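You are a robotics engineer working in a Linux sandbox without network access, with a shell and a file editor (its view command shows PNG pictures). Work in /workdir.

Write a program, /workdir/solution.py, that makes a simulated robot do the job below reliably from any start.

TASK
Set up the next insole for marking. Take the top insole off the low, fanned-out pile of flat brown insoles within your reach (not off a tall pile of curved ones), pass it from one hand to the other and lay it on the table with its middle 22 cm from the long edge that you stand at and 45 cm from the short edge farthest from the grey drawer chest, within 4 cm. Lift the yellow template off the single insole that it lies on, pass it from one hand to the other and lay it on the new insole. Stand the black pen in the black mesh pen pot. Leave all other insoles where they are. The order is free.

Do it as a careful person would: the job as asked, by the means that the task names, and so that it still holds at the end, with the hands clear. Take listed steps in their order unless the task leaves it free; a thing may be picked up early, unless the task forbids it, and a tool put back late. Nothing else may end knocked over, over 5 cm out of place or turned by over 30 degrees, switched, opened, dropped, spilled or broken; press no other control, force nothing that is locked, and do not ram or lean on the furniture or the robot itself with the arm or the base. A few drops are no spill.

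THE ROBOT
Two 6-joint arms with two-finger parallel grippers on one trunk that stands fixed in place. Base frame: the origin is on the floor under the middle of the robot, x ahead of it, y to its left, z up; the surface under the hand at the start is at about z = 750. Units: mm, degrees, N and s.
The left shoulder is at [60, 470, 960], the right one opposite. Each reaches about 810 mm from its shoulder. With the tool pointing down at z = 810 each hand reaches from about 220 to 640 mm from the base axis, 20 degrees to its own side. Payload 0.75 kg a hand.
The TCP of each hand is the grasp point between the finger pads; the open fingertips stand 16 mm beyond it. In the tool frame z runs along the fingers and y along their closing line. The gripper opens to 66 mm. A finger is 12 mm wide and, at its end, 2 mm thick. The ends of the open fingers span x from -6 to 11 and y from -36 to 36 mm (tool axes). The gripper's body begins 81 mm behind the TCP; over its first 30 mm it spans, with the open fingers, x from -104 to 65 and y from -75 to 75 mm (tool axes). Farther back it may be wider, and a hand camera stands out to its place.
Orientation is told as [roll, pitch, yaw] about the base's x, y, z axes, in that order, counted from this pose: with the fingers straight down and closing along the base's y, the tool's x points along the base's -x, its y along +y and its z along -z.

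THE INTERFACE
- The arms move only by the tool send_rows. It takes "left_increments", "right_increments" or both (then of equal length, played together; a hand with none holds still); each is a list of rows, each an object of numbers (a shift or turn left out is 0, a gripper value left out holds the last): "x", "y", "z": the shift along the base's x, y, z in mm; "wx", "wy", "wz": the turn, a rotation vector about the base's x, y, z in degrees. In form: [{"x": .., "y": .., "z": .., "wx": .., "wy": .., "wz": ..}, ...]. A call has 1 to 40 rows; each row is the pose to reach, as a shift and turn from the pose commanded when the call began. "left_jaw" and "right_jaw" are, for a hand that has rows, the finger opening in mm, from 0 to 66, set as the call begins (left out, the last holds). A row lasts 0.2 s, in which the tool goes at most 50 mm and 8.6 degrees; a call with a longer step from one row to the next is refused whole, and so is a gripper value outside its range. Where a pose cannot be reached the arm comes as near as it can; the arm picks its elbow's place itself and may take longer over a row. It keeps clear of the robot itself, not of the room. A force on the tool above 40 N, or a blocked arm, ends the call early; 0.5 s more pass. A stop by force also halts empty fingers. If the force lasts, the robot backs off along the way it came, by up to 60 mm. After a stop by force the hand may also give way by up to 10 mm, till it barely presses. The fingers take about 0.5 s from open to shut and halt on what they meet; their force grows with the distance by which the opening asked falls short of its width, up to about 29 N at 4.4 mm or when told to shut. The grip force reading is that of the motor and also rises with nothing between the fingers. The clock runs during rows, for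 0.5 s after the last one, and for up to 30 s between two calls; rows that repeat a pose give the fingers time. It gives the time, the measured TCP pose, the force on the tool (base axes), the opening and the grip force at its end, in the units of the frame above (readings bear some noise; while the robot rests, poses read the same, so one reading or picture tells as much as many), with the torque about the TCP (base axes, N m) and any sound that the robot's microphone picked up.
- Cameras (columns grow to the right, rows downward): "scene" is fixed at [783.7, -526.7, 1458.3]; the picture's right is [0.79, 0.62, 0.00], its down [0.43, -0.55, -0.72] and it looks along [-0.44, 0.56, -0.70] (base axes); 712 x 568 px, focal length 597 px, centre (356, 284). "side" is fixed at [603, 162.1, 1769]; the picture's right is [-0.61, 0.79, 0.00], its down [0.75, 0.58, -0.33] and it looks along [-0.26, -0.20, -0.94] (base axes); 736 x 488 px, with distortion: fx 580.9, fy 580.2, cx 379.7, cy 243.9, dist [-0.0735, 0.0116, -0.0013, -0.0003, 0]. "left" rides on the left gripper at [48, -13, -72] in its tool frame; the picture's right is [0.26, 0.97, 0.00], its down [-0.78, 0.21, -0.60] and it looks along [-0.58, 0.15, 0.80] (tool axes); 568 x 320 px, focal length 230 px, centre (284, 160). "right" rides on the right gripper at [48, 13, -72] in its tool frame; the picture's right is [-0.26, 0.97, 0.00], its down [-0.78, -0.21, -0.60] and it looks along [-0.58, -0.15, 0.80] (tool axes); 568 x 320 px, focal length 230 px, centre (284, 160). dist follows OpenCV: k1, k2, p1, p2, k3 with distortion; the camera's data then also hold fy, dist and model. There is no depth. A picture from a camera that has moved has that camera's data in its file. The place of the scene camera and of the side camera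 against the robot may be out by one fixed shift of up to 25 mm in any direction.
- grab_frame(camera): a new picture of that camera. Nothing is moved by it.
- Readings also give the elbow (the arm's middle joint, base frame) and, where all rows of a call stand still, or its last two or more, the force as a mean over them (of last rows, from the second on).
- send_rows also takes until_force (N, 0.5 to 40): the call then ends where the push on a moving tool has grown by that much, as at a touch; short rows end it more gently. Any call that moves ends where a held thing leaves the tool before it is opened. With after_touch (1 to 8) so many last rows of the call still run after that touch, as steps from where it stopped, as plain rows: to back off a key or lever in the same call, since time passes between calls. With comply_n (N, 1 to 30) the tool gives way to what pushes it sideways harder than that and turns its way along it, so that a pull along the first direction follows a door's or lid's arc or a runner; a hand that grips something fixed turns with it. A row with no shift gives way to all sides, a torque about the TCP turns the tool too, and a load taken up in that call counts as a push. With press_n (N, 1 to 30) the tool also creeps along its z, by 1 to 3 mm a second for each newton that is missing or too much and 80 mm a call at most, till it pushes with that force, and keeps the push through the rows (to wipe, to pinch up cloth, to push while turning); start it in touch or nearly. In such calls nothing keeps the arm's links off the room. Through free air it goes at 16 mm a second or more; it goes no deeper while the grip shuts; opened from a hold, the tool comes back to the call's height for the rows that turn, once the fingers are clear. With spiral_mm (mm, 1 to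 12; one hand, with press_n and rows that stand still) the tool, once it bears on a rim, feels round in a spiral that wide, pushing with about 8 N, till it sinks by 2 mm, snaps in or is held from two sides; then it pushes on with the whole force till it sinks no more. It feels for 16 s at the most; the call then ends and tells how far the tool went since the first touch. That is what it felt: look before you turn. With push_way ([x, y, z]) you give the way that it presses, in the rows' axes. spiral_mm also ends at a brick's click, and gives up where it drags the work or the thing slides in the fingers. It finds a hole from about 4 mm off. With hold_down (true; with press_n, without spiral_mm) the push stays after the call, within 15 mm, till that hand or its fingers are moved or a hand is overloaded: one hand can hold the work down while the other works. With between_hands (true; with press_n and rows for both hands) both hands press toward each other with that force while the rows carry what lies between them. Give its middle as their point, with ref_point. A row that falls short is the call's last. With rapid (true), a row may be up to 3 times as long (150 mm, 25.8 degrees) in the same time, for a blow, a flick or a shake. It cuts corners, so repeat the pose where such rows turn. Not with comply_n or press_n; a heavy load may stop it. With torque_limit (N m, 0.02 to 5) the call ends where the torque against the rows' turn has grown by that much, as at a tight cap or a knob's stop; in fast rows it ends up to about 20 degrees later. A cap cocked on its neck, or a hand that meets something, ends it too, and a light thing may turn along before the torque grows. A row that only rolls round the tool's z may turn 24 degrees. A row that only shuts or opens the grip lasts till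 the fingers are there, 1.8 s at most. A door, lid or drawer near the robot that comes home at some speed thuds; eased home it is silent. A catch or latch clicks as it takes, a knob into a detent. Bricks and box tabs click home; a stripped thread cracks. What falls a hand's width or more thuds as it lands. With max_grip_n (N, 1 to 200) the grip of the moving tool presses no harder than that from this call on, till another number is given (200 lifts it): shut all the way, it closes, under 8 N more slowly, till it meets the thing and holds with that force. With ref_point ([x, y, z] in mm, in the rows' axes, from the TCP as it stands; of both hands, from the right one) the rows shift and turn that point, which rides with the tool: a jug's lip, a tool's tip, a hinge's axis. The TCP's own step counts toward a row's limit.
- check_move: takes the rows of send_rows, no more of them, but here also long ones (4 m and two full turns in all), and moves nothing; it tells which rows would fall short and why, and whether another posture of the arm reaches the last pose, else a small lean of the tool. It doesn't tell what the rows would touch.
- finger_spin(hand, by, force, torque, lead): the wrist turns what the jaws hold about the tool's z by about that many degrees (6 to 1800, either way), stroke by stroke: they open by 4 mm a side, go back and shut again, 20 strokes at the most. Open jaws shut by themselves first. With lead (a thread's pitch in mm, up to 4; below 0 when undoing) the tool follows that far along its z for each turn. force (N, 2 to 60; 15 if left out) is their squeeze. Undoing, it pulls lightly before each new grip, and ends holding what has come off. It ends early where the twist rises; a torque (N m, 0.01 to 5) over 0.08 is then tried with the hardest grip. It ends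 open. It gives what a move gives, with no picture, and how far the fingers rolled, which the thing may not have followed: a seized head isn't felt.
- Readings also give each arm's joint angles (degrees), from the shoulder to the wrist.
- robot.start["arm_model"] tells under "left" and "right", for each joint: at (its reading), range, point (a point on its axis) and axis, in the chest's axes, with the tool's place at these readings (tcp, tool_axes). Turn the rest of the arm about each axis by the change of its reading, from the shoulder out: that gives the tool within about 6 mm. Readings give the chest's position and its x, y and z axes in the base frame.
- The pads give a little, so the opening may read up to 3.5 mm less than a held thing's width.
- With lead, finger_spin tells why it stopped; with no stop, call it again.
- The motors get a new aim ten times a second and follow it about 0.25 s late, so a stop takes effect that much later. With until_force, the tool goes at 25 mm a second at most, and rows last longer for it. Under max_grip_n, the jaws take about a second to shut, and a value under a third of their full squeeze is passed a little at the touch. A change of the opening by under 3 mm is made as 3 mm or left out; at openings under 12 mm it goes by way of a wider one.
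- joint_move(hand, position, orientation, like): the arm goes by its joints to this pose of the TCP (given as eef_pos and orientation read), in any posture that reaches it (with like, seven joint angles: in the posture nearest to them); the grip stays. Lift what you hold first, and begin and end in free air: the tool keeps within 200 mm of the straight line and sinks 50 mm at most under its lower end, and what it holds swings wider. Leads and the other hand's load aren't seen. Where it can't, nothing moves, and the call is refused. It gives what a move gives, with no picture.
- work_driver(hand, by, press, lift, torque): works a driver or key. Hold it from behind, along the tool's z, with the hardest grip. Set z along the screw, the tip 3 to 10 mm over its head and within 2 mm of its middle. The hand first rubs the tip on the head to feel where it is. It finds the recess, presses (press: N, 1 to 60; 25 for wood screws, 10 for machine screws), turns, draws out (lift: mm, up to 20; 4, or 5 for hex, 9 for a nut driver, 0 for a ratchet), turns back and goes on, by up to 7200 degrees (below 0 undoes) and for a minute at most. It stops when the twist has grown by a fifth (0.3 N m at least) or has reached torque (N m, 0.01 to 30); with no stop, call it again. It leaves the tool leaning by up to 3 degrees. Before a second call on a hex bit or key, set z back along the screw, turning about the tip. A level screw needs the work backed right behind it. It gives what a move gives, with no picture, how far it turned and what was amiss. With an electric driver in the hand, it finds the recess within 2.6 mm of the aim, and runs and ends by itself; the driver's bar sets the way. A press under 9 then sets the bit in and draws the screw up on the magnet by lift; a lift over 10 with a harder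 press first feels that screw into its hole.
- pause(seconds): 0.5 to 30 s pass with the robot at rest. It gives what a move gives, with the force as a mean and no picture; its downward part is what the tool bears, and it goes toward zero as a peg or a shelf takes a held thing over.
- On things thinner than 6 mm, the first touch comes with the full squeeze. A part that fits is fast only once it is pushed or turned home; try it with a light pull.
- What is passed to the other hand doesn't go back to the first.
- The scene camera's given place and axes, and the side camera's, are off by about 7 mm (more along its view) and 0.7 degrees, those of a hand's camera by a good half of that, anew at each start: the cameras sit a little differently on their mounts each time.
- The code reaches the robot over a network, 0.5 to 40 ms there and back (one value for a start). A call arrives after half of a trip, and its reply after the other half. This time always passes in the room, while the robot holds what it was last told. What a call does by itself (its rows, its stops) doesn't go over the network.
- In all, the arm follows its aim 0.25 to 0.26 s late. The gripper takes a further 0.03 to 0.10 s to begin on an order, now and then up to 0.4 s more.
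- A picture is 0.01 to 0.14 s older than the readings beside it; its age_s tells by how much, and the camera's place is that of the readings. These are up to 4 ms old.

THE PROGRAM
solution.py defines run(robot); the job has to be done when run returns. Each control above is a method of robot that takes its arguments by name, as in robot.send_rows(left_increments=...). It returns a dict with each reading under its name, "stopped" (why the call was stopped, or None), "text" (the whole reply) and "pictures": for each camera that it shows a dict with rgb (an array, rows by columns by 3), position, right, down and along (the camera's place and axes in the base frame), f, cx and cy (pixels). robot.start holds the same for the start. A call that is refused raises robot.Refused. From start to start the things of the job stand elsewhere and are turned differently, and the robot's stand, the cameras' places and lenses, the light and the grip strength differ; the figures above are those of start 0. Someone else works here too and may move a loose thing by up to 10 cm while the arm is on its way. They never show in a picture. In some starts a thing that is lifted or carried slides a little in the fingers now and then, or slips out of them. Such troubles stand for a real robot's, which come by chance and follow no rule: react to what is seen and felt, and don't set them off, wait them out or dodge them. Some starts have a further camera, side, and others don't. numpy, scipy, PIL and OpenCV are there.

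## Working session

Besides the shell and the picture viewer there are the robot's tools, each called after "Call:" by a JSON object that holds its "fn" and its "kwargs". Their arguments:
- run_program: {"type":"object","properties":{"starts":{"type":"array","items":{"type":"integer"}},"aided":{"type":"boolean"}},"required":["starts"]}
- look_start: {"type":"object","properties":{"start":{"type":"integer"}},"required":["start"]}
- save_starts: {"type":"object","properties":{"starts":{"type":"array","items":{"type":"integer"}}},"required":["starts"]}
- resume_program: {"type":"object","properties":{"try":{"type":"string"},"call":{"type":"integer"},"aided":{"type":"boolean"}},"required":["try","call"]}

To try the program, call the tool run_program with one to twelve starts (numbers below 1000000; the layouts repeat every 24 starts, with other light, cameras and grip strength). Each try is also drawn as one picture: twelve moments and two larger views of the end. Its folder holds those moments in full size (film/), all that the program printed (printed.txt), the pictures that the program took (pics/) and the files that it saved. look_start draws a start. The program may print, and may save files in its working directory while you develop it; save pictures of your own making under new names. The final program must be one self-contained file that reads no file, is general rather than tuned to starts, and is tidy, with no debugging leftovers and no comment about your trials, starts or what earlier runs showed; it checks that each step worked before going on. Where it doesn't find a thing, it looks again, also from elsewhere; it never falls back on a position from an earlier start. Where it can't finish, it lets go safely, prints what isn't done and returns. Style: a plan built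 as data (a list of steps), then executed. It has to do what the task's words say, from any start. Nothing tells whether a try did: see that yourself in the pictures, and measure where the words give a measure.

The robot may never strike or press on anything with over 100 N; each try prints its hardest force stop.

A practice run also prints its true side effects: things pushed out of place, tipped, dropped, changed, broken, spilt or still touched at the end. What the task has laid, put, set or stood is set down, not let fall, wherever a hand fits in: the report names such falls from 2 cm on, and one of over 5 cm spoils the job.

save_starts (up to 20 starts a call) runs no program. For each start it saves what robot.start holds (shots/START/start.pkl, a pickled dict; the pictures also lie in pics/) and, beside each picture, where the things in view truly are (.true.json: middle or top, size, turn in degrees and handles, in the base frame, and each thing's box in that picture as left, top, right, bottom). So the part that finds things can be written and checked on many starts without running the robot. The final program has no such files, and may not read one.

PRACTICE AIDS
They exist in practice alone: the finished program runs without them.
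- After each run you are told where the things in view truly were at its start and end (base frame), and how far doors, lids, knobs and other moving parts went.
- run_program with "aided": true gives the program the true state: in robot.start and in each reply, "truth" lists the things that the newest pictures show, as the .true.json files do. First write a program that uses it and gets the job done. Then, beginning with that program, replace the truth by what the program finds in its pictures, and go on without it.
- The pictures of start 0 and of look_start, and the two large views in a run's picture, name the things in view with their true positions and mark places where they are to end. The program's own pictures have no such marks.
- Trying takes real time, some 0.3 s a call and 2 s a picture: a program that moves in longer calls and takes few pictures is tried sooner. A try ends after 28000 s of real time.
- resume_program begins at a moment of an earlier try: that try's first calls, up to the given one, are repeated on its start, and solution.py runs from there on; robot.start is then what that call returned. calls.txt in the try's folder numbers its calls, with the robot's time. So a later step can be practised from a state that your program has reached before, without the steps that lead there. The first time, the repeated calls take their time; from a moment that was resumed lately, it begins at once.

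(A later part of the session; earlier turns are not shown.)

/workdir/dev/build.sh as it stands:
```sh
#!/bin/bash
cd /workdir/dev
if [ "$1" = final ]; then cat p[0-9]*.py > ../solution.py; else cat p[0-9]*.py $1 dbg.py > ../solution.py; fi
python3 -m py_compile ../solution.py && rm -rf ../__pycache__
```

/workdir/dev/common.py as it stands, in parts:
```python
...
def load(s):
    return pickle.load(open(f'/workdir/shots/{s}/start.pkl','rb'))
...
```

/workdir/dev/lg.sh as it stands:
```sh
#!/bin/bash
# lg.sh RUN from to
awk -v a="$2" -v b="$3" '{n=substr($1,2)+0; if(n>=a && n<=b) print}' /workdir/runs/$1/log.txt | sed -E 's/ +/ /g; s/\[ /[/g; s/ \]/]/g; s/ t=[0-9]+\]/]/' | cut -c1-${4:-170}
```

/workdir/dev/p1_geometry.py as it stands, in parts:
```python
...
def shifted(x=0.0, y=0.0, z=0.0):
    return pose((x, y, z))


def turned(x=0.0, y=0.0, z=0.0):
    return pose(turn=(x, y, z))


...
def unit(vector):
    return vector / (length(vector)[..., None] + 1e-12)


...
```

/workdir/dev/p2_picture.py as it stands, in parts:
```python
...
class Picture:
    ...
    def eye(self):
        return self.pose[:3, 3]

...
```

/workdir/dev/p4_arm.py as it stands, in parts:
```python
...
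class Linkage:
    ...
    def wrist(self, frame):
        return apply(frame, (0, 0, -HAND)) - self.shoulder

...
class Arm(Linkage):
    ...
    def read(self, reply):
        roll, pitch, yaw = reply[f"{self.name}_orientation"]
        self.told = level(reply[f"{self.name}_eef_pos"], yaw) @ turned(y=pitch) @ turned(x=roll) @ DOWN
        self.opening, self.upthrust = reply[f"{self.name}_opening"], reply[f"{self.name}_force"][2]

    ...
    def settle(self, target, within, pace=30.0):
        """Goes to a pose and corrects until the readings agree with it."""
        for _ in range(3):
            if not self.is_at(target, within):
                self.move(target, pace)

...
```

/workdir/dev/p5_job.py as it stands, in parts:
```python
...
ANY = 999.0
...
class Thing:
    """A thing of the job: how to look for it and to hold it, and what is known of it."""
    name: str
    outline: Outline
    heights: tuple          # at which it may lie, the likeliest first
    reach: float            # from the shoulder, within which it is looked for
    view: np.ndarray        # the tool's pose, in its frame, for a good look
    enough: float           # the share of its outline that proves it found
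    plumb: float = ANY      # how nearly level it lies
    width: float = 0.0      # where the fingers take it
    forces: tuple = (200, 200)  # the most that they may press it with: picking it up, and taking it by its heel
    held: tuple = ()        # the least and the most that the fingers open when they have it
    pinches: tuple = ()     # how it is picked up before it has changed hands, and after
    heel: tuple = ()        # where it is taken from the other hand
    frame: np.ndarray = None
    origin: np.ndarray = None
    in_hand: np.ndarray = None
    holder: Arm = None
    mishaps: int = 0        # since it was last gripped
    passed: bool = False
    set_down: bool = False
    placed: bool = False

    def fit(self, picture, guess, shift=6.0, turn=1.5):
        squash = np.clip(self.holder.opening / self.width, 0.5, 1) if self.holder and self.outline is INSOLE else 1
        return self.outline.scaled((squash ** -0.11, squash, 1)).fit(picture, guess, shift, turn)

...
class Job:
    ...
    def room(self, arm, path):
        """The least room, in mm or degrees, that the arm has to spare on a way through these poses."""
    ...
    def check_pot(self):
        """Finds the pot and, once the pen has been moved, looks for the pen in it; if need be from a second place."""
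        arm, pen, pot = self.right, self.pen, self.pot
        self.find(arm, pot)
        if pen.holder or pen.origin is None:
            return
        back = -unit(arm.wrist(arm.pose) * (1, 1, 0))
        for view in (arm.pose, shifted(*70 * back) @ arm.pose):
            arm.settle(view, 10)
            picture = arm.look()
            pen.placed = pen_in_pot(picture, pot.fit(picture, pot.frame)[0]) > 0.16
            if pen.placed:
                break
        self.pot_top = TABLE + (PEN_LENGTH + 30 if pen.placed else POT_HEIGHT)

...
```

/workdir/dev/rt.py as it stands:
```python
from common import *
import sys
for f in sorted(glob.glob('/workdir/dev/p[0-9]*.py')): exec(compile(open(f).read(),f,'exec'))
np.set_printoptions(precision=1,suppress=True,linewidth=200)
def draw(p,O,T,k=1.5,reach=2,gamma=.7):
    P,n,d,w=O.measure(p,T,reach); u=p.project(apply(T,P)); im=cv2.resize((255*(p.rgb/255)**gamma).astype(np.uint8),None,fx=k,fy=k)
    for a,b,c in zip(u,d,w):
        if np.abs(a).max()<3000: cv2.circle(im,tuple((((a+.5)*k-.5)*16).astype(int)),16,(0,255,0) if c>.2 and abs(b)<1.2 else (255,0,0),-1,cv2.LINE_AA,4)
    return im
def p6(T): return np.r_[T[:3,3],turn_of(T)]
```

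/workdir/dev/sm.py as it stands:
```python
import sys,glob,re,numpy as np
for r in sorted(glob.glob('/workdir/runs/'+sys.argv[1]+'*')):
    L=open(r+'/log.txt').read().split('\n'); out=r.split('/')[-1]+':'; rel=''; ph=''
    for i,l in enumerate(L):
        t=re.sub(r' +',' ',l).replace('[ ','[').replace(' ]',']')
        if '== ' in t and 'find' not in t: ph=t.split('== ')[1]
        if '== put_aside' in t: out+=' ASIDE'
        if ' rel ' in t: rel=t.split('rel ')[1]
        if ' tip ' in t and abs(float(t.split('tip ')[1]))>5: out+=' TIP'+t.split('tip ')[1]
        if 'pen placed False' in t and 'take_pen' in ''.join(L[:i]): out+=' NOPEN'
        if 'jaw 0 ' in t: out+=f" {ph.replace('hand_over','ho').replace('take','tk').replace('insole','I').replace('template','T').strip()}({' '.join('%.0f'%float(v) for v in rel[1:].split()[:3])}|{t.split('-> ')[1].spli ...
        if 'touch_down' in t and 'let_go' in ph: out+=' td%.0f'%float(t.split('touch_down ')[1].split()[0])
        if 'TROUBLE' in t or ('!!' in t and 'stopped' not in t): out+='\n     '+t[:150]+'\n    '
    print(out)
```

```bash
cd /workdir/dev && python3 sm.py 036 | cut -c1-200; ./lg.sh 036_start1223 0 62 150 | grep -v " move " | awk 'NR<=70'
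```

```text
036_start1201: tk_pen(-52 2 13|8.2) td15 tk I(-46 -2 -0|53.1) ho I(-99 -1 -0|39.3) td6 tk T(-20 2 7|34.9) ho T(-87 3 2|38.9) td9
036_start1203: tk_pen(-52 1 14|8.2) td14 tk I(-46 -2 -0|52.8) ho I(-97 -2 -3|39.0) td1 tk T(-19 2 7|35.0) ho T(-88 -0 1|39.0) td8
036_start1205: tk_pen(-51 1 13|8.2) td10 tk I(-49 -3 -0|48.8) ho I(-100 -2 -4|38.9) td2 tk T(-22 -1 7|34.6) ho T(-90 3 1|38.9) TIP13.9 TIP10.6 td11
036_start1207: tk_pen(-51 1 12|8.4) td13 tk I(-50 -2 -0|51.7) ho I(-97 2 -2|38.8) td0 tk T(-21 1 7|34.2) ho T(-90 -1 2|38.8) td8
036_start1209: tk_pen(-50 0 14|8.1) td11 tk I(-44 -2 -1|50.4) ho I(-97 -2 -3|38.1) td2 tk T(-21 2 7|34.4) ho T(-90 -1 1|38.9) td12
036_start1211: tk_pen(-53 1 13|8.2) td16 tk I(-46 -2 -0|49.9) ho I(-100 -2 -4|39.7) td1 tk T(-21 1 7|34.5) ho T(-88 1 1|39.0) td6
036_start1213: tk_pen(-52 1 14|8.0) td18 tk I(-48 -2 -1|52.8) ho I(-99 -2 -3|38.0) td4 tk T(-20 2 7|34.6) ho T(-88 1 -0|38.8) td10
036_start1215: tk_pen(-52 1 14|8.1) td15 tk I(-50 -2 -1|52.2) ho I(-102 0 -3|38.5) td2 tk T(-16 -0 7|36.3) ho T(-89 1 1|38.9) td4
036_start1217: tk_pen(-54 2 14|8.0) td10 tk I(-49 -3 0|46.2) ho I(-96 0 -2|39.2) td7 tk T(-24 2 7|34.2) ho T(-86 1 -0|38.8) td5
036_start1219: tk_pen(-52 0 16|8.2) td4 tk I(-49 -3 1|49.3) ho I(-100 -2 -4|38.4) td0 tk T(-20 2 7|34.7) ho T(-90 0 1|38.8) td7
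036_start1221: tk_pen(-51 2 12|8.0) td15 tk I(-49 -1 0|52.4) ho I(-100 -2 -4|38.0) td3 tk T(-23 2 7|34.2) ho T(-90 0 -2|38.8) td9
036_start1223: tk_pen(-52 1 13|8.1) td17 NOPEN NOPEN
     [88 t=166] TROUBLE the pen is not to be seen
     tk I(-50 -2 -0|53.1) ho I(-99 -2 -1|40.1) td6 tk T(-19 3 7|35.1) ho T(-91 0 -1|38.8) TIP12.8 TIP8.1 td7
[1] == check_pot
[1] == find right pen pot
[6] fit pot pic 6 [513.6 -252.4 752.6 -0.1 -1.2 0.] d [1.6 22.6 2.6 -0.1 -1.2 0.] q=0.84
[6] fit pot pic 6 [513.6 -252.4 752.6 -0.1 -1.2 0.] d [0.6 -0.4 2.6 -0.1 -1.2 0.] q=0.84
[6] trim [0. 0. 0. 0.1 1.2 0.] left [4.3 -0.3 -0.2 -0. 0.3 0.2] skew [-0.2 0.4 -0.8 0.5 1.2 -0.]
[6] found pen pot [509.3 -252.1 752.8 0. -0.3 -0.2] cal 1.00
[6] pen placed False
[6] == find right pen
[11] fit pen pic 11 [326. -110.2 754.2 0.9 -0.5 120.5] d [-1.5 -0.2 4.2 0.7 0.4 4.5] q=0.47
[11] fit pen pic 11 [315.1 -92.5 749.6 0.8 -0.7 121.3] d [0.1 0.1 -0.4 0.8 0.3 1.3] q=0.97
[11] fit pen pic 11 [318.3 -98. 750.8 0.1 0.2 -58.6] d [0.9 -0.4 0.8 0.2 0.1 1.4] q=0.65
[11] fit pen pic 11 [322.8 -105.1 751.3 0.4 0.6 -58.6] d [-4.7 5. 1.3 0.7 0.3 5.4] q=0.58
[11] fit pen pic 11 [317.8 -96.9 748.4 -0.2 -0. -58.6] d [2.9 -4.3 -1.6 -0.1 0. 1.4] q=0.65
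[11] found pen [315.1 -92.5 749.6 0.8 -0.7 121.3] cal 1.00
[11] == take_pen
[13] fit pen pic 13 [320.9 -89.4 749.1 0.1 -0. 121.1] d [5.8 3.1 -0.4 0.1 0. -0.2] q=0.92
[13] rel [-51.9 4.6 120.2 0. -14.7 0.1]
[15] fit pen pic 15 [319.5 -90.6 750.3 0.1 -0.1 121.1] d [-1.4 -1.2 1.2 0.1 0. 0.] q=0.71
[15] rel [-52.9 -0.1 42.4 0.2 -15. 0.1]
[17] fit pen pic 17 [318.6 -90.4 750.7 0.2 -0.1 120.8] d [-1. 0.2 0.3 0.1 0. -0.3] q=0.66
[17] rel [-52.4 1. 13.2 -0. -15.3 0.3]
[22] touch_down 3.5 True [345.4 -134.2 768.9 15.8 -9.1 119.8] steps 1.4/5 3.9/9 4.0/18 3.5/-7
[23] r jaw 0 -> 8.1 33.1 moved [0.5 0.8 0.3 0.1 -0.2 0.]
[25] == stand_pen
[27] fit pot pic 27 [514. -256.9 757. -2.6 -1.1 -0.2] d [4.7 -4.8 4.2 -2.6 -0.8 -0.] q=0.66
[27] fit pot pic 27 [514.1 -256.9 756.8 -2.6 -1.1 -0.] d [-4.1 0.2 6.8 -2.6 -1.1 -0.] q=0.67
[27] trim [0. 0. 0. 2.6 1.1 0.] left [3.9 -5.1 4. 0.6 0.7 2.2] skew [-0.5 0.4 -0.6 1.4 0.9 2.3]
[30] fit pot pic 30 [511.8 -259.4 753.6 -0.6 -0.6 -2.2] d [1.6 -7.6 0.8 -0. 0.1 -0.] q=0.68
[31] == let_go pen 
[38] touch_down 16.8 True [515. -256. 878.8 -91.8 11.1 140.7] steps 4.0/6 9.1/6 13.8/6 16.3/7 16.8/8 17.1/11 16.8/-8
[39] r jaw 45 -> 45.1 0.0 moved [-0. -0.1 0.4 0.1 -0. -0.1]
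[41] == check_pot
[41] == find right pen pot
[43] fit pot pic 43 [512.3 -248.6 753.3 1.4 1. -2.2] d [2.1 3.2 0.5 2. 1.6 0.] q=0.82
[43] fit pot pic 43 [512.2 -248.7 753.2 1.4 1. 0.] d [1. 0.2 3.2 1.4 1. 0.] q=0.82
[43] trim [0. 0. 0. -1.4 -1. 0.] left [-1.8 2.3 0.2 -0.9 -0.6 0.] skew [-0.3 0.3 -0.5 0.8 0.8 2.5]
[43] found pen pot [514.1 -250.9 753.1 0.9 0.6 -2.2] cal 1.00
[44] fit pot pic 44 [514.2 -250.9 753.1 0.9 0.6 -2.2] d [0.1 -0. -0. -0. 0. 0.] q=0.82
[44] pen_in_pot pic 44 0.12
[46] fit pot pic 46 [513.3 -248.5 753.8 1.1 0.3 -2.2] d [-0.8 2.4 0.7 0.2 -0.3 -0.] q=0.92
[46] pen_in_pot pic 46 0.03
[46] pen placed False
[46] == check_pot
[46] == find right pen pot
[48] fit pot pic 48 [514.2 -251.1 752.8 0.8 0.5 -2.2] d [0.1 -0.2 -0.3 -0.1 -0.1 0.] q=0.83
[48] fit pot pic 48 [514. -251. 753. 0.9 0.8 -0.] d [0.8 0.8 3. 0.9 0.8 -0.] q=0.82
[48] trim [0. 0. 0. -0.8 -0.5 0.] left [-0.7 1.1 0.1 -0.6 -0.3 0.] skew [-0.2 0.3 -0.5 0.5 0.7 2.6]
[48] found pen pot [514.9 -252.2 752.7 0.6 0.3 -2.3] cal 1.00
[49] fit pot pic 49 [515. -252.2 752.8 0.6 0.4 -2.2] d [0.1 -0. 0.1 -0. 0. 0.] q=0.82
[49] pen_in_pot pic 49 0.14
[51] fit pot pic 51 [513.8 -249.8 753.8 0.7 0.3 -2.3] d [-1.1 2.4 1. 0.2 -0.1 -0.] q=0.93
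[51] pen_in_pot pic 51 0.02
[51] pen placed False
[51] == find right pen
[53] fit pen pic 53 [525.9 -261.9 826.1 -108.8 11.3 127.3] d [1. -1.7 0.5 2.1 -0.2 -0.] q=0.25
[53] fit pen pic 53 [609.4 -305.8 752.6 0.1 -1.1 7.6] d [-0.4 -0.5 2.6 0.2 -1.1 -0.4] q=0.40
[53] fit pen pic 53 [626.3 -270.1 747.6 -0.8 0.5 120.6] d [1.4 0.2 -2.4 -0.7 -0.4 0.6] q=0.43
[53] fit pen pic 53 [532.4 -265.6 832.3 -9.4 -80.2 -12.6] d [7.5 -5.5 6.7 1.1 0.2 -0.2] q=0.23
[53] fit pen pic 53 [610.4 -307. 745.3 -0.6 0.1 -173.1] d [0.6 -1.8 -4.7 0. 0.4 -1.1] q=0.48
[55] fit pen pic 55 [610.4 -307. 745.3 -0.6 0.1 -173.1] d [0. 0. 0. 0. 0. 0.] q=0.00
[55] fit pen pic 55 [606.3 -186.1 752.3 -0.9 0.2 136.9] d [-1.6 1. 2.3 -0.4 -0.6 0.9] q=0.72
[55] fit pen pic 55 [523. -205.1 750.9 -0.6 -0.3 -120.5] d [0.1 -0.5 0.9 -0.5 0.3 -0.5] q=0.26
[55] fit pen pic 55 [610.4 -307. 745.3 0.1 0.4 6.9] d [0. 0. 0. 0. 0. 0.] q=0.00
[55] fit pen pic 55 [607.2 -192.4 755.9 0.2 0.3 -43.8] d [-0.6 -5.3 5.9 0.3 0.2 0.2] q=0.38
[57] fit pen pic 57 [606.3 -186.1 752.3 -0.9 0.2 136.9] d [0. 0. 0. 0. 0. 0.] q=0.00
[57] fit pen pic 57 [582.4 -287.7 748.4 0.6 -0.3 120.2] d [1.1 -1.5 -1.6 0.4 0.3 0.2] q=0.39
[57] fit pen pic 57 [561.5 -271. 752.2 -0.7 -1.6 -49.9] d [0.3 2.6 2.2 -1.2 -1.1 -1.9] q=0.59
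[57] fit pen pic 57 [606.3 -186.1 752.3 -0.2 -0.8 -43.1] d [0. 0. 0. 0. 0. 0.] q=0.00
[57] fit pen pic 57 [581.4 -290.4 750. -0.1 -0.2 -57.2] d [0.2 -4.2 0. -0.1 -0.1 2.8] q=0.53
[62] fit pen pic 62 [492.2 -321.5 749.4 0.1 -0. -75.1] d [-10.3 -3.9 -0.6 0. -0.1 0.9] q=0.15
```

```bash
cd /workdir/dev && cat mix.py; grep "pen_in_pot" ../runs/036_start1223/log.txt; cat ../runs/036*/log.txt ../runs/035*/log.txt ../runs/030*/log.txt | grep pen_in_pot | awk '{print $NF}' | sort -n | tr '\n' ' '; python3 - <<'E'
import pickle,cv2,numpy as np
F,M,P=pickle.load(open('/workdir/runs/036_start1223/fits.pkl','rb'))
ims=[]
for n in (44,46,49,51):
    im=P[n]['rgb'][:,:,::-1].copy(); im=cv2.resize(im[20:300,110:460],None,fx=2,fy=2,interpolation=cv2.INTER_CUBIC); cv2.putText(im,str(n),(5,25),0,0.8,(0,0,255),2); ims.append(im)
cv2.imwrite('/workdir/view/z.png',np.vstack([np.hstack(ims[:2]),np.hstack(ims[2:])]))
E
```

```text
from rt import *
ims=[]
for a in sys.argv[1:]:
    run,n=a.split(':'); F,M,PICS=pickle.load(open(glob.glob(f'/workdir/runs/{run}')[0]+'/fits.pkl','rb')); n=int(n)
    fs=[f for f in F if f[1]==n]
    if fs:
        name,num,raw,P,us,g,T,q,pts=max(fs,key=lambda f:f[7]); p=Picture(raw); p.pose=P; p.usable=us
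        O={'ins':INSOLE,'tpl':TEMPLATE}.get(name) or globals()[name.upper()]
        if name=='ins': O=O.scaled(np.ptp(pts,axis=0)/np.ptp(O.points,axis=0))
        im=draw(p,O,T,1.15 if p.rgb.shape[0]==320 else .8)
        e=cv2.resize(us,im.shape[1::-1]); im[cv2.Canny(e*255,50,100)>0]=(0,0,255)
        if p.rgb.shape[0]==320: im=im[::-1,::-1]
    else:
        im=PICS[n]['rgb']
        im=cv2.resize(im[::-1,::-1],None,fx=1.15,fy=1.15) if im.shape[0]==320 else cv2.resize(im,None,fx=368/im.shape[0],fy=368/im.shape[0],interpolation=cv2.INTER_AREA)
    ims.append(label(np.ascontiguousarray(im),a))
save('z.png',sheet(ims,3 if len(ims)>4 else 2))
[44 t=71]   pen_in_pot pic 44 0.12
[46 t=74]   pen_in_pot pic 46 0.03
[49 t=76]   pen_in_pot pic 49 0.14
[51 t=79]   pen_in_pot pic 51 0.02
[96 t=182]   pen_in_pot pic 96 0.54
[212 t=350]   pen_in_pot pic 212 0.48
0.02 0.03 0.12 0.14 0.18 0.20 0.28 0.30 0.30 0.32 0.35 0.39 0.40 0.40 0.41 0.41 0.43 0.43 0.44 0.45 0.45 0.45 0.45 0.45 0.46 0.47 0.47 0.47 0.48 0.48 0.48 0.48 0.48 0.48 0.49 0.49 0.49 0.49 0.49 0.50 0.50 0.50 0.50 0.51 0.51 0.52 0.52 0.53 0.53 0.53 0.54 0.54 0.55 0.56 0.56 0.56 0.56 0.57 0.58 0.60 
```

View /workdir/view/z.png

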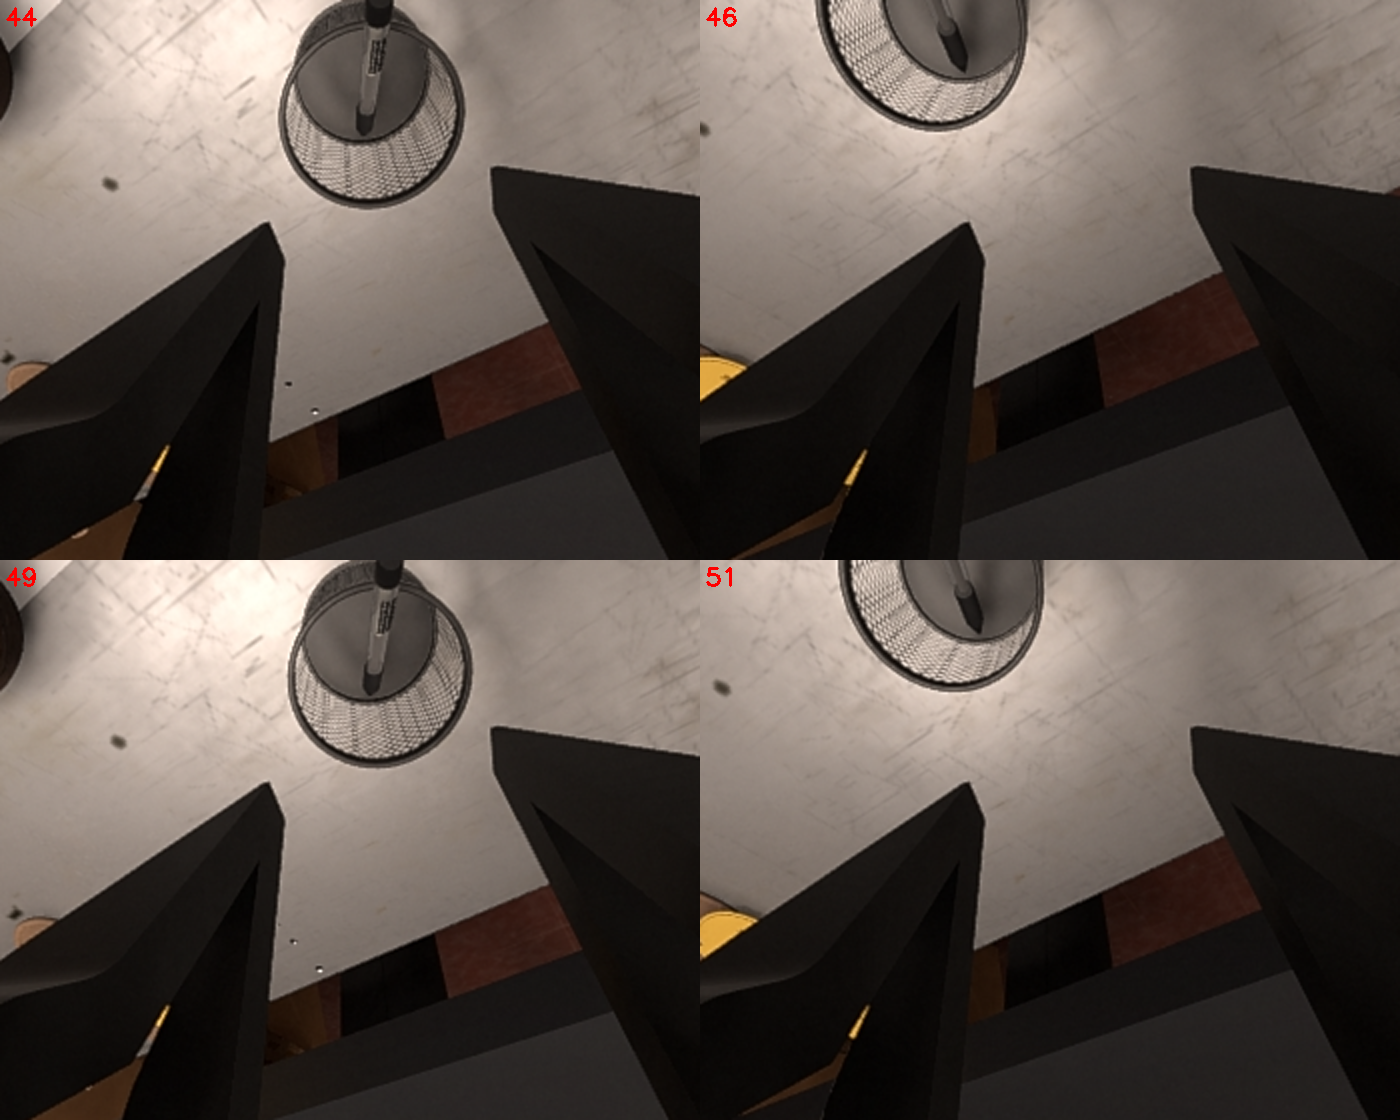

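```bash
cd /workdir/dev && python3 - <<'E'
s=open('p5_job.py').read()
old='''        back = -unit(arm.wrist(arm.pose) * (1, 1, 0))
        for view in (arm.pose, shifted(*70 * back) @ arm.pose):
            arm.settle(view, 10)
'''
new='''        wider = [arm.pose @ shifted(45, 0, -rise) @ turned(y=pitch) for pitch in (0, 8) for rise in (25, 0)]
        for view in (arm.pose, max(wider, key=lambda view: min(self.room(arm, [view]), 0))):
            arm.settle(view, 10)
'''
assert old in s
s=s.replace(old,new)
s=s.replace('''    name: str
    outline: Outline
    heights: tuple          # at which it may lie, the likeliest first
    reach: float            # from the shoulder, within which it is looked for
    view: np.ndarray        # the tool's pose, in its frame, for a good look
    enough: float           # the share of its outline that proves it found
    plumb: float = ANY      # how nearly level it lies
    width: float = 0.0      # where the fingers take it
    forces: tuple = (200, 200)  # the most that they may press it with: picking it up, and taking it by its heel
    held: tuple = ()        # the least and the most that the fingers open when they have it
    pinches: tuple = ()     # how it is picked up before it has changed hands, and after
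    heel: tuple = ()        # where it is taken from the other hand
''','''    name: str
    outline: Outline
    heights: tuple              # at which it may lie, the likeliest first
    reach: float                # from the shoulder, within which it is looked for
    view: np.ndarray            # the tool's pose, in its frame, for a good look
    enough: float               # the share of its outline that proves it found
    plumb: float = ANY          # how nearly level it lies
    width: float = 0.0          # where the fingers take it
    forces: tuple = (200, 200)  # the most that they may press it with: picking it up, and taking it over
    held: tuple = ()            # the least and the most that the fingers open when they have it
    pinches: tuple = ()         # how it is picked up before it has changed hands, and after
    heel: tuple = ()            # where it is taken from the other hand
''')
s=s.replace("    mishaps: int = 0        # since it was last gripped","    mishaps: int = 0            # since it was last gripped")
open('p5_job.py','w').write(s)
E
cat > inj2.py <<'E'

# ---- development only: pen part alone, both views of the pot are always taken, also of the empty pot
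_cp = Job.check_pot
def _cp2(self):
    global pen_in_pot
    real = pen_in_pot; seen = []
    def spy(picture, pot):
        seen.append(real(picture, pot)); return 0 if len(seen) == 1 else max(seen)
    origin = self.pen.origin
    if origin is None: self.pen.origin = np.eye(4)
    pen_in_pot = spy
    try: _cp(self)
    finally: pen_in_pot = real; self.pen.origin = origin
    print("empty" if origin is None else "filled", np.round(seen, 2).tolist(), "room %.0f" % self.room(self.right, [self.right.pose]))
Job.check_pot = _cp2
_mp = make_plan
def make_plan(job): return _mp(job)[:1]
E
./build.sh inj2.py && echo ok
```

```text
ok
```

Call:
{"fn": "run_program", "kwargs": {"starts": [1223,1219,1209,1213,1207,1205], "aided": true}}

```text
start 1223: the program ran to its end; ended at 75 s after 48 calls; force stops 0; side effects: none; picture: runs/037_start1223/film.png
truly, at the start (base frame, mm): right insole middle [410.0, 261.0, 796.0], turned 0.0 degrees; table marking spot top [500.0, -20.0, 750.0], turned -90.0 degrees; left marking template middle [315.0, 125.0, 759.0], turned -5.0 degrees; pen middle [324.0, -92.0, 755.0], turned -63.0 degrees; pen pot middle [515.0, -254.0, 799.0], turned -2.0 degrees; left insole middle [351.0, 147.0, 755.0], turned -3.0 degrees; left insole middle [410.0, 264.0, 790.0], turned 0.0 degrees; left insole middle [410.0, 269.0, 784.0], turned 0.0 degrees; left insole middle [410.0, 276.0, 778.0], turned 0.0 degrees; left insole middle [410.0, 283.0, 773.0], turned 0.0 degrees; left insole middle [410.0, 290.0, 767.0], turned 0.0 degrees; left insole middle [410.0, 297.0, 761.0], turned 0.0 degrees; left insole middle [410.0, 304.0, 756.0], turned 0.0 degrees; wedge insole middle [700.0, 9.0, 835.0], turned -103.0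 degrees; wedge insole middle [687.0, 12.0, 812.0], turned -102.0 degrees; wedge insole middle [694.0, 14.0, 820.0], turned -101.0 degrees
truly, at the end (base frame, mm): right insole middle [410.0, 261.0, 796.0], turned 0.0 degrees; table marking spot top [500.0, -20.0, 750.0], turned -90.0 degrees; left marking template middle [315.0, 125.0, 759.0], turned -5.0 degrees; pen middle [520.0, -259.0, 815.0], turned -35.0 degrees; pen pot middle [515.0, -254.0, 799.0], turned -2.0 degrees; left insole middle [410.0, 264.0, 790.0], turned 0.0 degrees; left insole middle [410.0, 269.0, 784.0], turned 0.0 degrees; left insole middle [410.0, 276.0, 778.0], turned 0.0 degrees; left insole middle [410.0, 283.0, 773.0], turned 0.0 degrees; left insole middle [410.0, 290.0, 767.0], turned 0.0 degrees; left insole middle [410.0, 297.0, 761.0], turned 0.0 degrees; left insole middle [410.0, 304.0, 756.0], turned 0.0 degrees; paper slip middle [675.0, -110.0, 751.0], its own corners [[638.0, -85.0, 750.0], [638.0, -135.0, 750.0], [712.0, -135.0, 750.0], [712.0, -85.0, 750.0]], 100% lying open; wedge insole middle [766.0, -22.0, 886.0], turned -113.0 degrees; wedge insole middle [758.0, -16.0, 879.0], turned -112.0 degrees; wedge insole middle [753.0, -10.0, 871.0], turned -110.0 degrees
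empty [0.06, 0.09] room 29
filled [0.16, 0.15] room -9
All done.
calls 48 pics 16 t 74.8

start 1219: the program ran to its end; ended at 71 s after 46 calls; force stops 0; side effects: none; picture: runs/037_start1219/film.png
truly, at the start (base frame, mm): right insole middle [560.0, 211.0, 796.0], turned 0.0 degrees; table marking spot top [650.0, -70.0, 750.0], turned -90.0 degrees; left marking template middle [465.0, 75.0, 759.0], turned -5.0 degrees; pen middle [474.0, -142.0, 755.0], turned -63.0 degrees; pen pot middle [662.0, -287.0, 799.0], turned 73.0 degrees; left insole middle [501.0, 97.0, 755.0], turned -3.0 degrees
truly, at the end (base frame, mm): right insole middle [560.0, 211.0, 796.0], turned 0.0 degrees; table marking spot top [650.0, -70.0, 750.0], turned -90.0 degrees; left marking template middle [465.0, 75.0, 759.0], turned -5.0 degrees; pen middle [669.0, -290.0, 815.0], turned -14.0 degrees; pen pot middle [662.0, -287.0, 799.0], turned 73.0 degrees; left insole middle [560.0, 214.0, 790.0], turned 0.0 degrees; left insole middle [560.0, 219.0, 784.0], turned 0.0 degrees; left insole middle [560.0, 226.0, 778.0], turned 0.0 degrees; left insole middle [560.0, 233.0, 773.0], turned 0.0 degrees; left insole middle [560.0, 240.0, 767.0], turned 0.0 degrees; paper slip middle [825.0, -160.0, 751.0], its own corners [[788.0, -135.0, 750.0], [788.0, -185.0, 750.0], [862.0, -185.0, 750.0], [862.0, -135.0, 750.0]], 100% lying open; left insole middle [560.0, 247.0, 761.0], turned 0.0 degrees; left insole middle [560.0, 254.0, 756.0], turned 0.0 degrees; wedge insole middle [859.0, -47.0, 842.0], turned -103.0 degrees; wedge insole middle [916.0, -73.0, 886.0], turned -114.0 degrees; wedge insole middle [850.0, -41.0, 835.0], turned -103.0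 degrees
empty [0.05, 0.04] room 47
filled [0.5, 0.59] room 20
All done.
calls 46 pics 16 t 71.1

start 1209: the program ran to its end; ended at 73 s after 48 calls; force stops 0; side effects: none; picture: runs/037_start1209/film.png
truly, at the start (base frame, mm): right insole middle [410.0, 161.0, 796.0], turned 0.0 degrees; table marking spot top [500.0, -120.0, 750.0], turned -90.0 degrees; left marking template middle [315.0, 25.0, 759.0], turned -5.0 degrees; pen middle [324.0, -192.0, 755.0], turned -63.0 degrees; pen pot middle [574.0, -342.0, 799.0], turned -176.0 degrees; left insole middle [351.0, 47.0, 755.0], turned -3.0 degrees; left insole middle [410.0, 164.0, 790.0], turned 0.0 degrees; left insole middle [410.0, 169.0, 784.0], turned 0.0 degrees; left insole middle [410.0, 176.0, 778.0], turned 0.0 degrees; left insole middle [410.0, 183.0, 773.0], turned 0.0 degrees; left insole middle [410.0, 190.0, 767.0], turned 0.0 degrees; left insole middle [410.0, 197.0, 761.0], turned 0.0 degrees; left insole middle [410.0, 204.0, 756.0], turned 0.0 degrees; wedge insole middle [700.0, -91.0, 835.0], turned -103.0 degrees; wedge insole middle [709.0, -97.0, 842.0], turned -103.0 degrees; wedge insole middle [687.0, -88.0, 812.0], turned -102.0 degrees
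truly, at the end (base frame, mm): right insole middle [410.0, 161.0, 796.0], turned 0.0 degrees; table marking spot top [500.0, -120.0, 750.0], turned -90.0 degrees; left marking template middle [315.0, 25.0, 759.0], turned -5.0 degrees; pen middle [595.0, -352.0, 824.0], turned -27.0 degrees; pen pot middle [574.0, -342.0, 799.0], turned -176.0 degrees; paper slip middle [675.0, -210.0, 751.0], its own corners [[638.0, -185.0, 750.0], [638.0, -235.0, 750.0], [712.0, -235.0, 750.0], [712.0, -185.0, 750.0]], 100% lying open; wedge insole middle [766.0, -122.0, 886.0], turned -113.0 degrees; wedge insole middle [758.0, -116.0, 879.0], turned -112.0 degrees; left insole middle [410.0, 197.0, 761.0], turned 0.0 degrees; left insole middle [410.0, 204.0, 756.0], turned 0.0 degrees; left insole middle [410.0, 190.0, 767.0], turned 0.0 degrees; left insole middle [410.0, 183.0, 773.0], turned 0.0 degrees; left insole middle [410.0, 176.0, 778.0], turned 0.0 degrees; left insole middle [410.0, 164.0, 790.0], turned 0.0 degrees; left insole middle [410.0, 169.0, 784.0], turned 0.0 degrees; wedge insole middle [753.0, -110.0, 871.0], turned -110.0 degrees
empty [0.06, 0.07] room 25
filled [0.5, 0.29] room 5
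All done.
calls 48 pics 16 t 72.8

start 1213: the program ran to its end; ended at 76 s after 50 calls; force stops 0; side effects: none; picture: runs/037_start1213/film.png
truly, at the start (base frame, mm): right insole middle [410.0, 261.0, 796.0], turned 0.0 degrees; table marking spot top [500.0, -20.0, 750.0], turned -90.0 degrees; left marking template middle [315.0, 125.0, 759.0], turned -5.0 degrees; pen middle [324.0, -92.0, 755.0], turned -63.0 degrees; pen pot middle [490.0, -174.0, 799.0], turned -145.0 degrees; left insole middle [351.0, 147.0, 755.0], turned -3.0 degrees; left insole middle [410.0, 264.0, 790.0], turned 0.0 degrees; left insole middle [410.0, 269.0, 784.0], turned 0.0 degrees; left insole middle [410.0, 276.0, 778.0], turned 0.0 degrees; left insole middle [410.0, 283.0, 773.0], turned 0.0 degrees; left insole middle [410.0, 290.0, 767.0], turned 0.0 degrees; left insole middle [410.0, 297.0, 761.0], turned 0.0 degrees; left insole middle [410.0, 304.0, 756.0], turned 0.0 degrees; paper slip middle [675.0, -110.0, 751.0], its own corners [[638.0, -85.0, 750.0], [638.0, -135.0, 750.0], [712.0, -135.0, 750.0], [712.0, -85.0, 750.0]], 100% lying open; wedge insole middle [687.0, 12.0, 812.0], turned -102.0 degrees; wedge insole middle [700.0, 9.0, 835.0], turned -103.0 degrees
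truly, at the end (base frame, mm): right insole middle [410.0, 261.0, 796.0], turned 0.0 degrees; table marking spot top [500.0, -20.0, 750.0], turned -90.0 degrees; left marking template middle [315.0, 125.0, 759.0], turned -5.0 degrees; pen middle [498.0, -172.0, 815.0], turned 1.0 degrees; pen pot middle [490.0, -174.0, 799.0], turned -145.0 degrees; left insole middle [410.0, 264.0, 790.0], turned 0.0 degrees; left insole middle [410.0, 269.0, 784.0], turned 0.0 degrees; left insole middle [410.0, 276.0, 778.0], turned 0.0 degrees; left insole middle [410.0, 283.0, 773.0], turned 0.0 degrees; left insole middle [410.0, 290.0, 767.0], turned 0.0 degrees; left insole middle [410.0, 297.0, 761.0], turned 0.0 degrees; left insole middle [410.0, 304.0, 756.0], turned 0.0 degrees; paper slip middle [675.0, -110.0, 751.0], its own corners [[638.0, -85.0, 750.0], [638.0, -135.0, 750.0], [712.0, -135.0, 750.0], [712.0, -85.0, 750.0]], 100% lying open; wedge insole middle [709.0, 3.0, 842.0], turned -103.0 degrees; wedge insole middle [700.0, 9.0, 835.0], turned -103.0 degrees; wedge insole middle [724.0, 0.0, 849.0], turned -105.0 degrees
empty [0.08, 0.06] room 29
filled [0.27, 0.35] room 19
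All done.
calls 50 pics 16 t 76.0

start 1207: the program ran to its end; ended at 76 s after 49 calls; force stops 0; side effects: none; picture: runs/037_start1207/film.png
truly, at the start (base frame, mm): right insole middle [510.0, 261.0, 796.0], turned 0.0 degrees; table marking spot top [600.0, -20.0, 750.0], turned -90.0 degrees; left marking template middle [415.0, 125.0, 759.0], turned -5.0 degrees; pen middle [424.0, -92.0, 755.0], turned -63.0 degrees; pen pot middle [637.0, -217.0, 799.0], turned -39.0 degrees; left insole middle [451.0, 147.0, 755.0], turned -3.0 degrees
truly, at the end (base frame, mm): right insole middle [510.0, 261.0, 796.0], turned 0.0 degrees; table marking spot top [600.0, -20.0, 750.0], turned -90.0 degrees; left marking template middle [415.0, 125.0, 759.0], turned -5.0 degrees; pen middle [644.0, -219.0, 815.0], turned -11.0 degrees; pen pot middle [637.0, -217.0, 799.0], turned -39.0 degrees; left insole middle [510.0, 264.0, 790.0], turned 0.0 degrees; left insole middle [510.0, 269.0, 784.0], turned 0.0 degrees; left insole middle [510.0, 276.0, 778.0], turned 0.0 degrees; left insole middle [510.0, 283.0, 773.0], turned 0.0 degrees; left insole middle [510.0, 290.0, 767.0], turned 0.0 degrees; left insole middle [510.0, 297.0, 761.0], turned 0.0 degrees; left insole middle [510.0, 304.0, 756.0], turned 0.0 degrees; paper slip middle [775.0, -110.0, 751.0], its own corners [[738.0, -85.0, 750.0], [738.0, -135.0, 750.0], [812.0, -135.0, 750.0], [812.0, -85.0, 750.0]], 100% lying open; wedge insole middle [866.0, -23.0, 886.0], turned -114.0 degrees; wedge insole middle [858.0, -17.0, 879.0], turned -112.0 degrees; wedge insole middle [809.0, 3.0, 842.0], turned -103.0 degrees
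empty [0.09, 0.07] room 35
filled [0.4, 0.59] room 17
All done.
calls 49 pics 16 t 76.3

start 1205: the program ran to its end; ended at 73 s after 47 calls; force stops 0; side effects: none; picture: runs/037_start1205/film.png
truly, at the start (base frame, mm): right insole middle [460.0, 211.0, 796.0], turned 0.0 degrees; table marking spot top [550.0, -70.0, 750.0], turned -90.0 degrees; left marking template middle [365.0, 75.0, 759.0], turned -5.0 degrees; pen middle [374.0, -142.0, 755.0], turned -63.0 degrees; pen pot middle [523.0, -317.0, 799.0], turned 134.0 degrees; left insole middle [401.0, 97.0, 755.0], turned -3.0 degrees; left insole middle [460.0, 214.0, 790.0], turned 0.0 degrees; left insole middle [460.0, 219.0, 784.0], turned 0.0 degrees; left insole middle [460.0, 226.0, 778.0], turned 0.0 degrees; left insole middle [460.0, 233.0, 773.0], turned 0.0 degrees; left insole middle [460.0, 240.0, 767.0], turned 0.0 degrees; left insole middle [460.0, 247.0, 761.0], turned 0.0 degrees; left insole middle [460.0, 254.0, 756.0], turned 0.0 degrees
truly, at the end (base frame, mm): right insole middle [460.0, 211.0, 796.0], turned 0.0 degrees; table marking spot top [550.0, -70.0, 750.0], turned -90.0 degrees; left marking template middle [365.0, 75.0, 759.0], turned -5.0 degrees; pen middle [531.0, -315.0, 816.0], turned -10.0 degrees; pen pot middle [523.0, -317.0, 799.0], turned 134.0 degrees; left insole middle [460.0, 214.0, 790.0], turned 0.0 degrees; left insole middle [460.0, 219.0, 784.0], turned 0.0 degrees; left insole middle [460.0, 226.0, 778.0], turned 0.0 degrees; left insole middle [460.0, 233.0, 773.0], turned 0.0 degrees; left insole middle [460.0, 240.0, 767.0], turned 0.0 degrees; left insole middle [460.0, 247.0, 761.0], turned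 0.0 degrees; left insole middle [460.0, 254.0, 756.0], turned 0.0 degrees; paper slip middle [725.0, -160.0, 751.0], its own corners [[688.0, -135.0, 750.0], [688.0, -185.0, 750.0], [762.0, -185.0, 750.0], [762.0, -135.0, 750.0]], 100% lying open; wedge insole middle [816.0, -73.0, 886.0], turned -114.0 degrees; wedge insole middle [808.0, -67.0, 879.0], turned -112.0 degrees; wedge insole middle [759.0, -47.0, 842.0], turned -103.0 degrees
empty [0.03, 0.07] room 30
filled [0.3, 0.1] room -1
All done.
calls 47 pics 16 t 72.9
```

```bash
cd /workdir/dev && python3 - <<'E'
import pickle,cv2,numpy as np
ims=[]
for s in (1223,1205,1209):
    F,M,P=pickle.load(open(f'/workdir/runs/037_start{s}/fits.pkl','rb'))
    for n in sorted(P)[-2:]:
        im=P[n]['rgb'][:,:,::-1].copy(); im=cv2.resize(im[0:200,130:430],None,fx=2,fy=2,interpolation=cv2.INTER_CUBIC); cv2.putText(im,f'{s}:{n}',(5,25),0,0.8,(0,0,255),2); ims.append(im)
cv2.imwrite('/workdir/view/z.png',np.vstack([np.hstack(ims[i:i+2]) for i in (0,2,4)]))
E
for s in 1223 1205; do tail -7 ../runs/037_start$s/log.txt | sed -E 's/ +/ /g; s/\[ /[/g; s/ \]/]/g' | cut -c1-150; done
```

```text
[45 t=73] found pen pot [514.8 -251.3 753.2 0.7 0.5 -0.] cal 1.00
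[46 t=73] fit pot pic 46 [514.8 -251.2 753.1 0.7 0.5 -0.] d [-0. 0. -0.1 0. -0. -0.] q=0.82
[46 t=73] pen_in_pot pic 46 0.16
[47 t=75] r move 45 -> [573.8 -267.9 983.8 -11.2 3.6 164.1] err [1.8 -1.4 -3.8 0.1 0.2 0.1] F [-25.6, -11.0, -7.9] op 45.1
[48 t=75] fit pot pic 48 [513.5 -254.1 752.7 0.6 0.9 -0.] d [-1.3 -2.9 -0.5 -0.1 0.4 0.] q=0.83
[48 t=75] pen_in_pot pic 48 0.15
[48 t=75] pen placed True
[44 t=71] found pen pot [524.4 -317.3 753.2 1.2 0.7 -0.2] cal 1.00
[45 t=71] fit pot pic 45 [524.3 -317.3 753.1 1.2 0.7 -0.2] d [-0.1 0. -0. 0. 0. -0.] q=0.83
[45 t=71] pen_in_pot pic 45 0.30
[46 t=73] r move 51 -> [580.2 -348.7 1002.5 -11. 4.2 157.4] err [1.3 0.8 -0.4 0.3 0.4 -0.1] F [7.0, 2.5, 6.0] op 45.2
[47 t=73] fit pot pic 47 [524.5 -317.2 753.9 1.3 1. -0.2] d [0.1 0.1 0.7 0.1 0.3 0.] q=0.84
[47 t=73] pen_in_pot pic 47 0.10
[47 t=73] pen placed True
```

View /workdir/view/z.png

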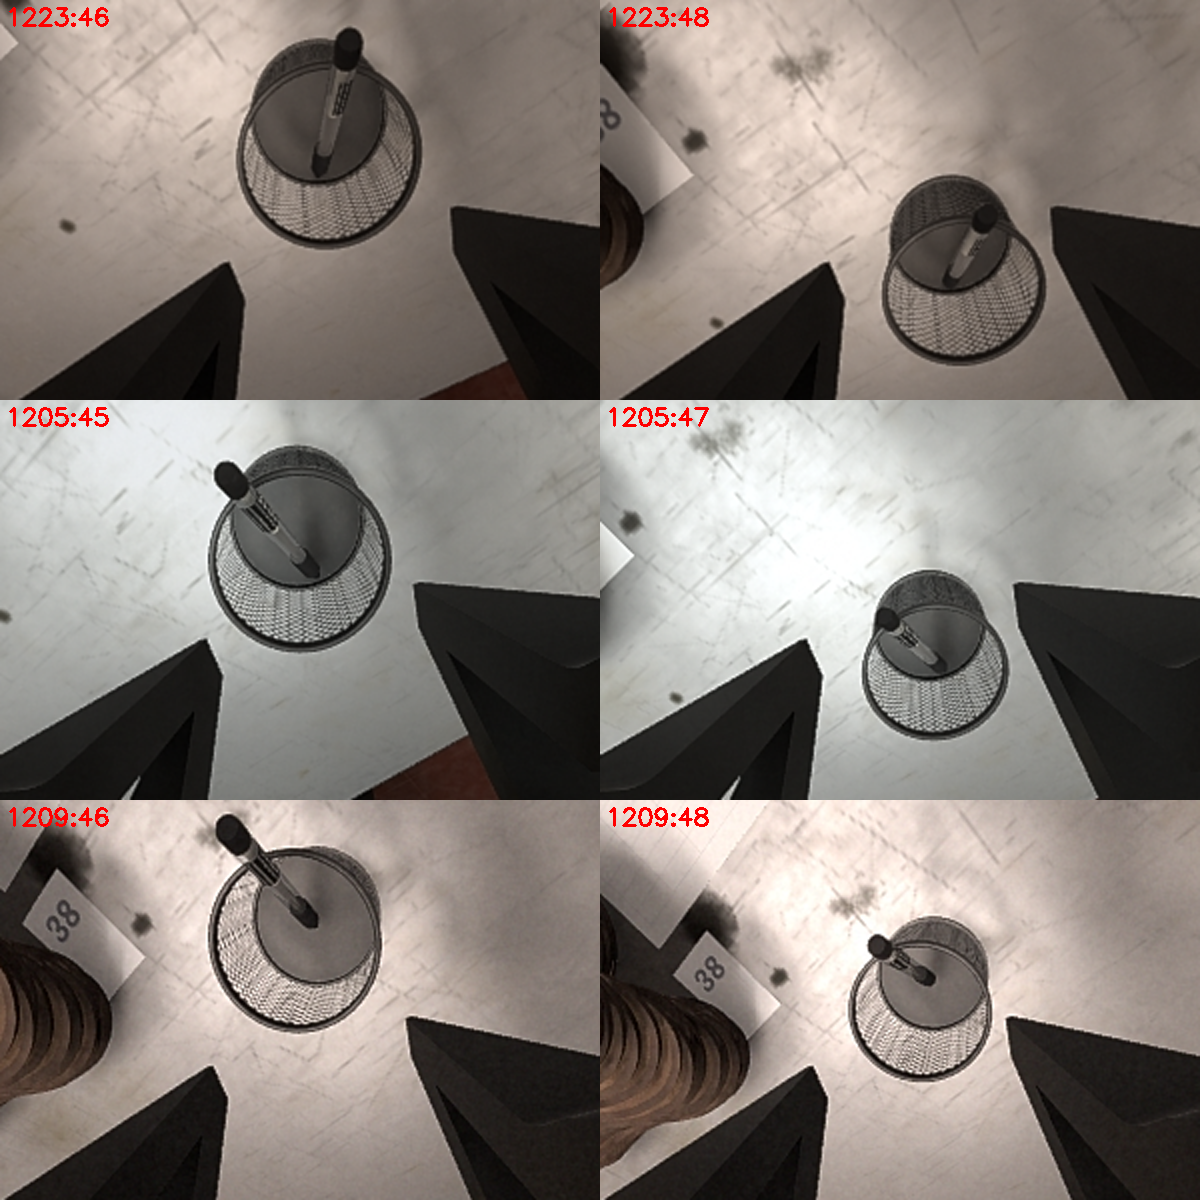

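```bash
cd /workdir/dev && python3 - <<'E'
s=open('p5_job.py').read()
old='''        wider = [arm.pose @ shifted(45, 0, -rise) @ turned(y=pitch) for pitch in (0, 8) for rise in (25, 0)]
        for view in (arm.pose, max(wider, key=lambda view: min(self.room(arm, [view]), 0))):
            arm.settle(view, 10)
'''
new='''        beside = [arm.pose @ shifted(5, aside, 0) for aside in (-75, 75)]
        for view in [arm.pose] + [view for view in beside if self.room(arm, [view]) > -20]:
            arm.settle(view, 10)
'''
assert old in s
s=s.replace(old,new)
s=s.replace("looks for the pen in it; if need be from a second place.","looks for the pen in it; if need be from the sides too.")
open('p5_job.py','w').write(s)
E
cat > inj2.py <<'E'

# ---- development only: pen part alone, all views of the pot are always taken, also of the empty pot
_cp = Job.check_pot
def _cp2(self):
    global pen_in_pot
    real = pen_in_pot; seen = []
    def spy(picture, pot):
        seen.append(real(picture, pot)); return 0
    origin = self.pen.origin
    if origin is None: self.pen.origin = np.eye(4)
    pen_in_pot = spy
    try: _cp(self)
    finally: pen_in_pot = real; self.pen.origin = origin
    self.pen.placed = origin is not None
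    print("empty" if origin is None else "filled", np.round(seen, 2).tolist())
Job.check_pot = _cp2
_mp = make_plan
def make_plan(job): return _mp(job)[:1]
E
./build.sh inj2.py && echo ok
```

```text
ok
```

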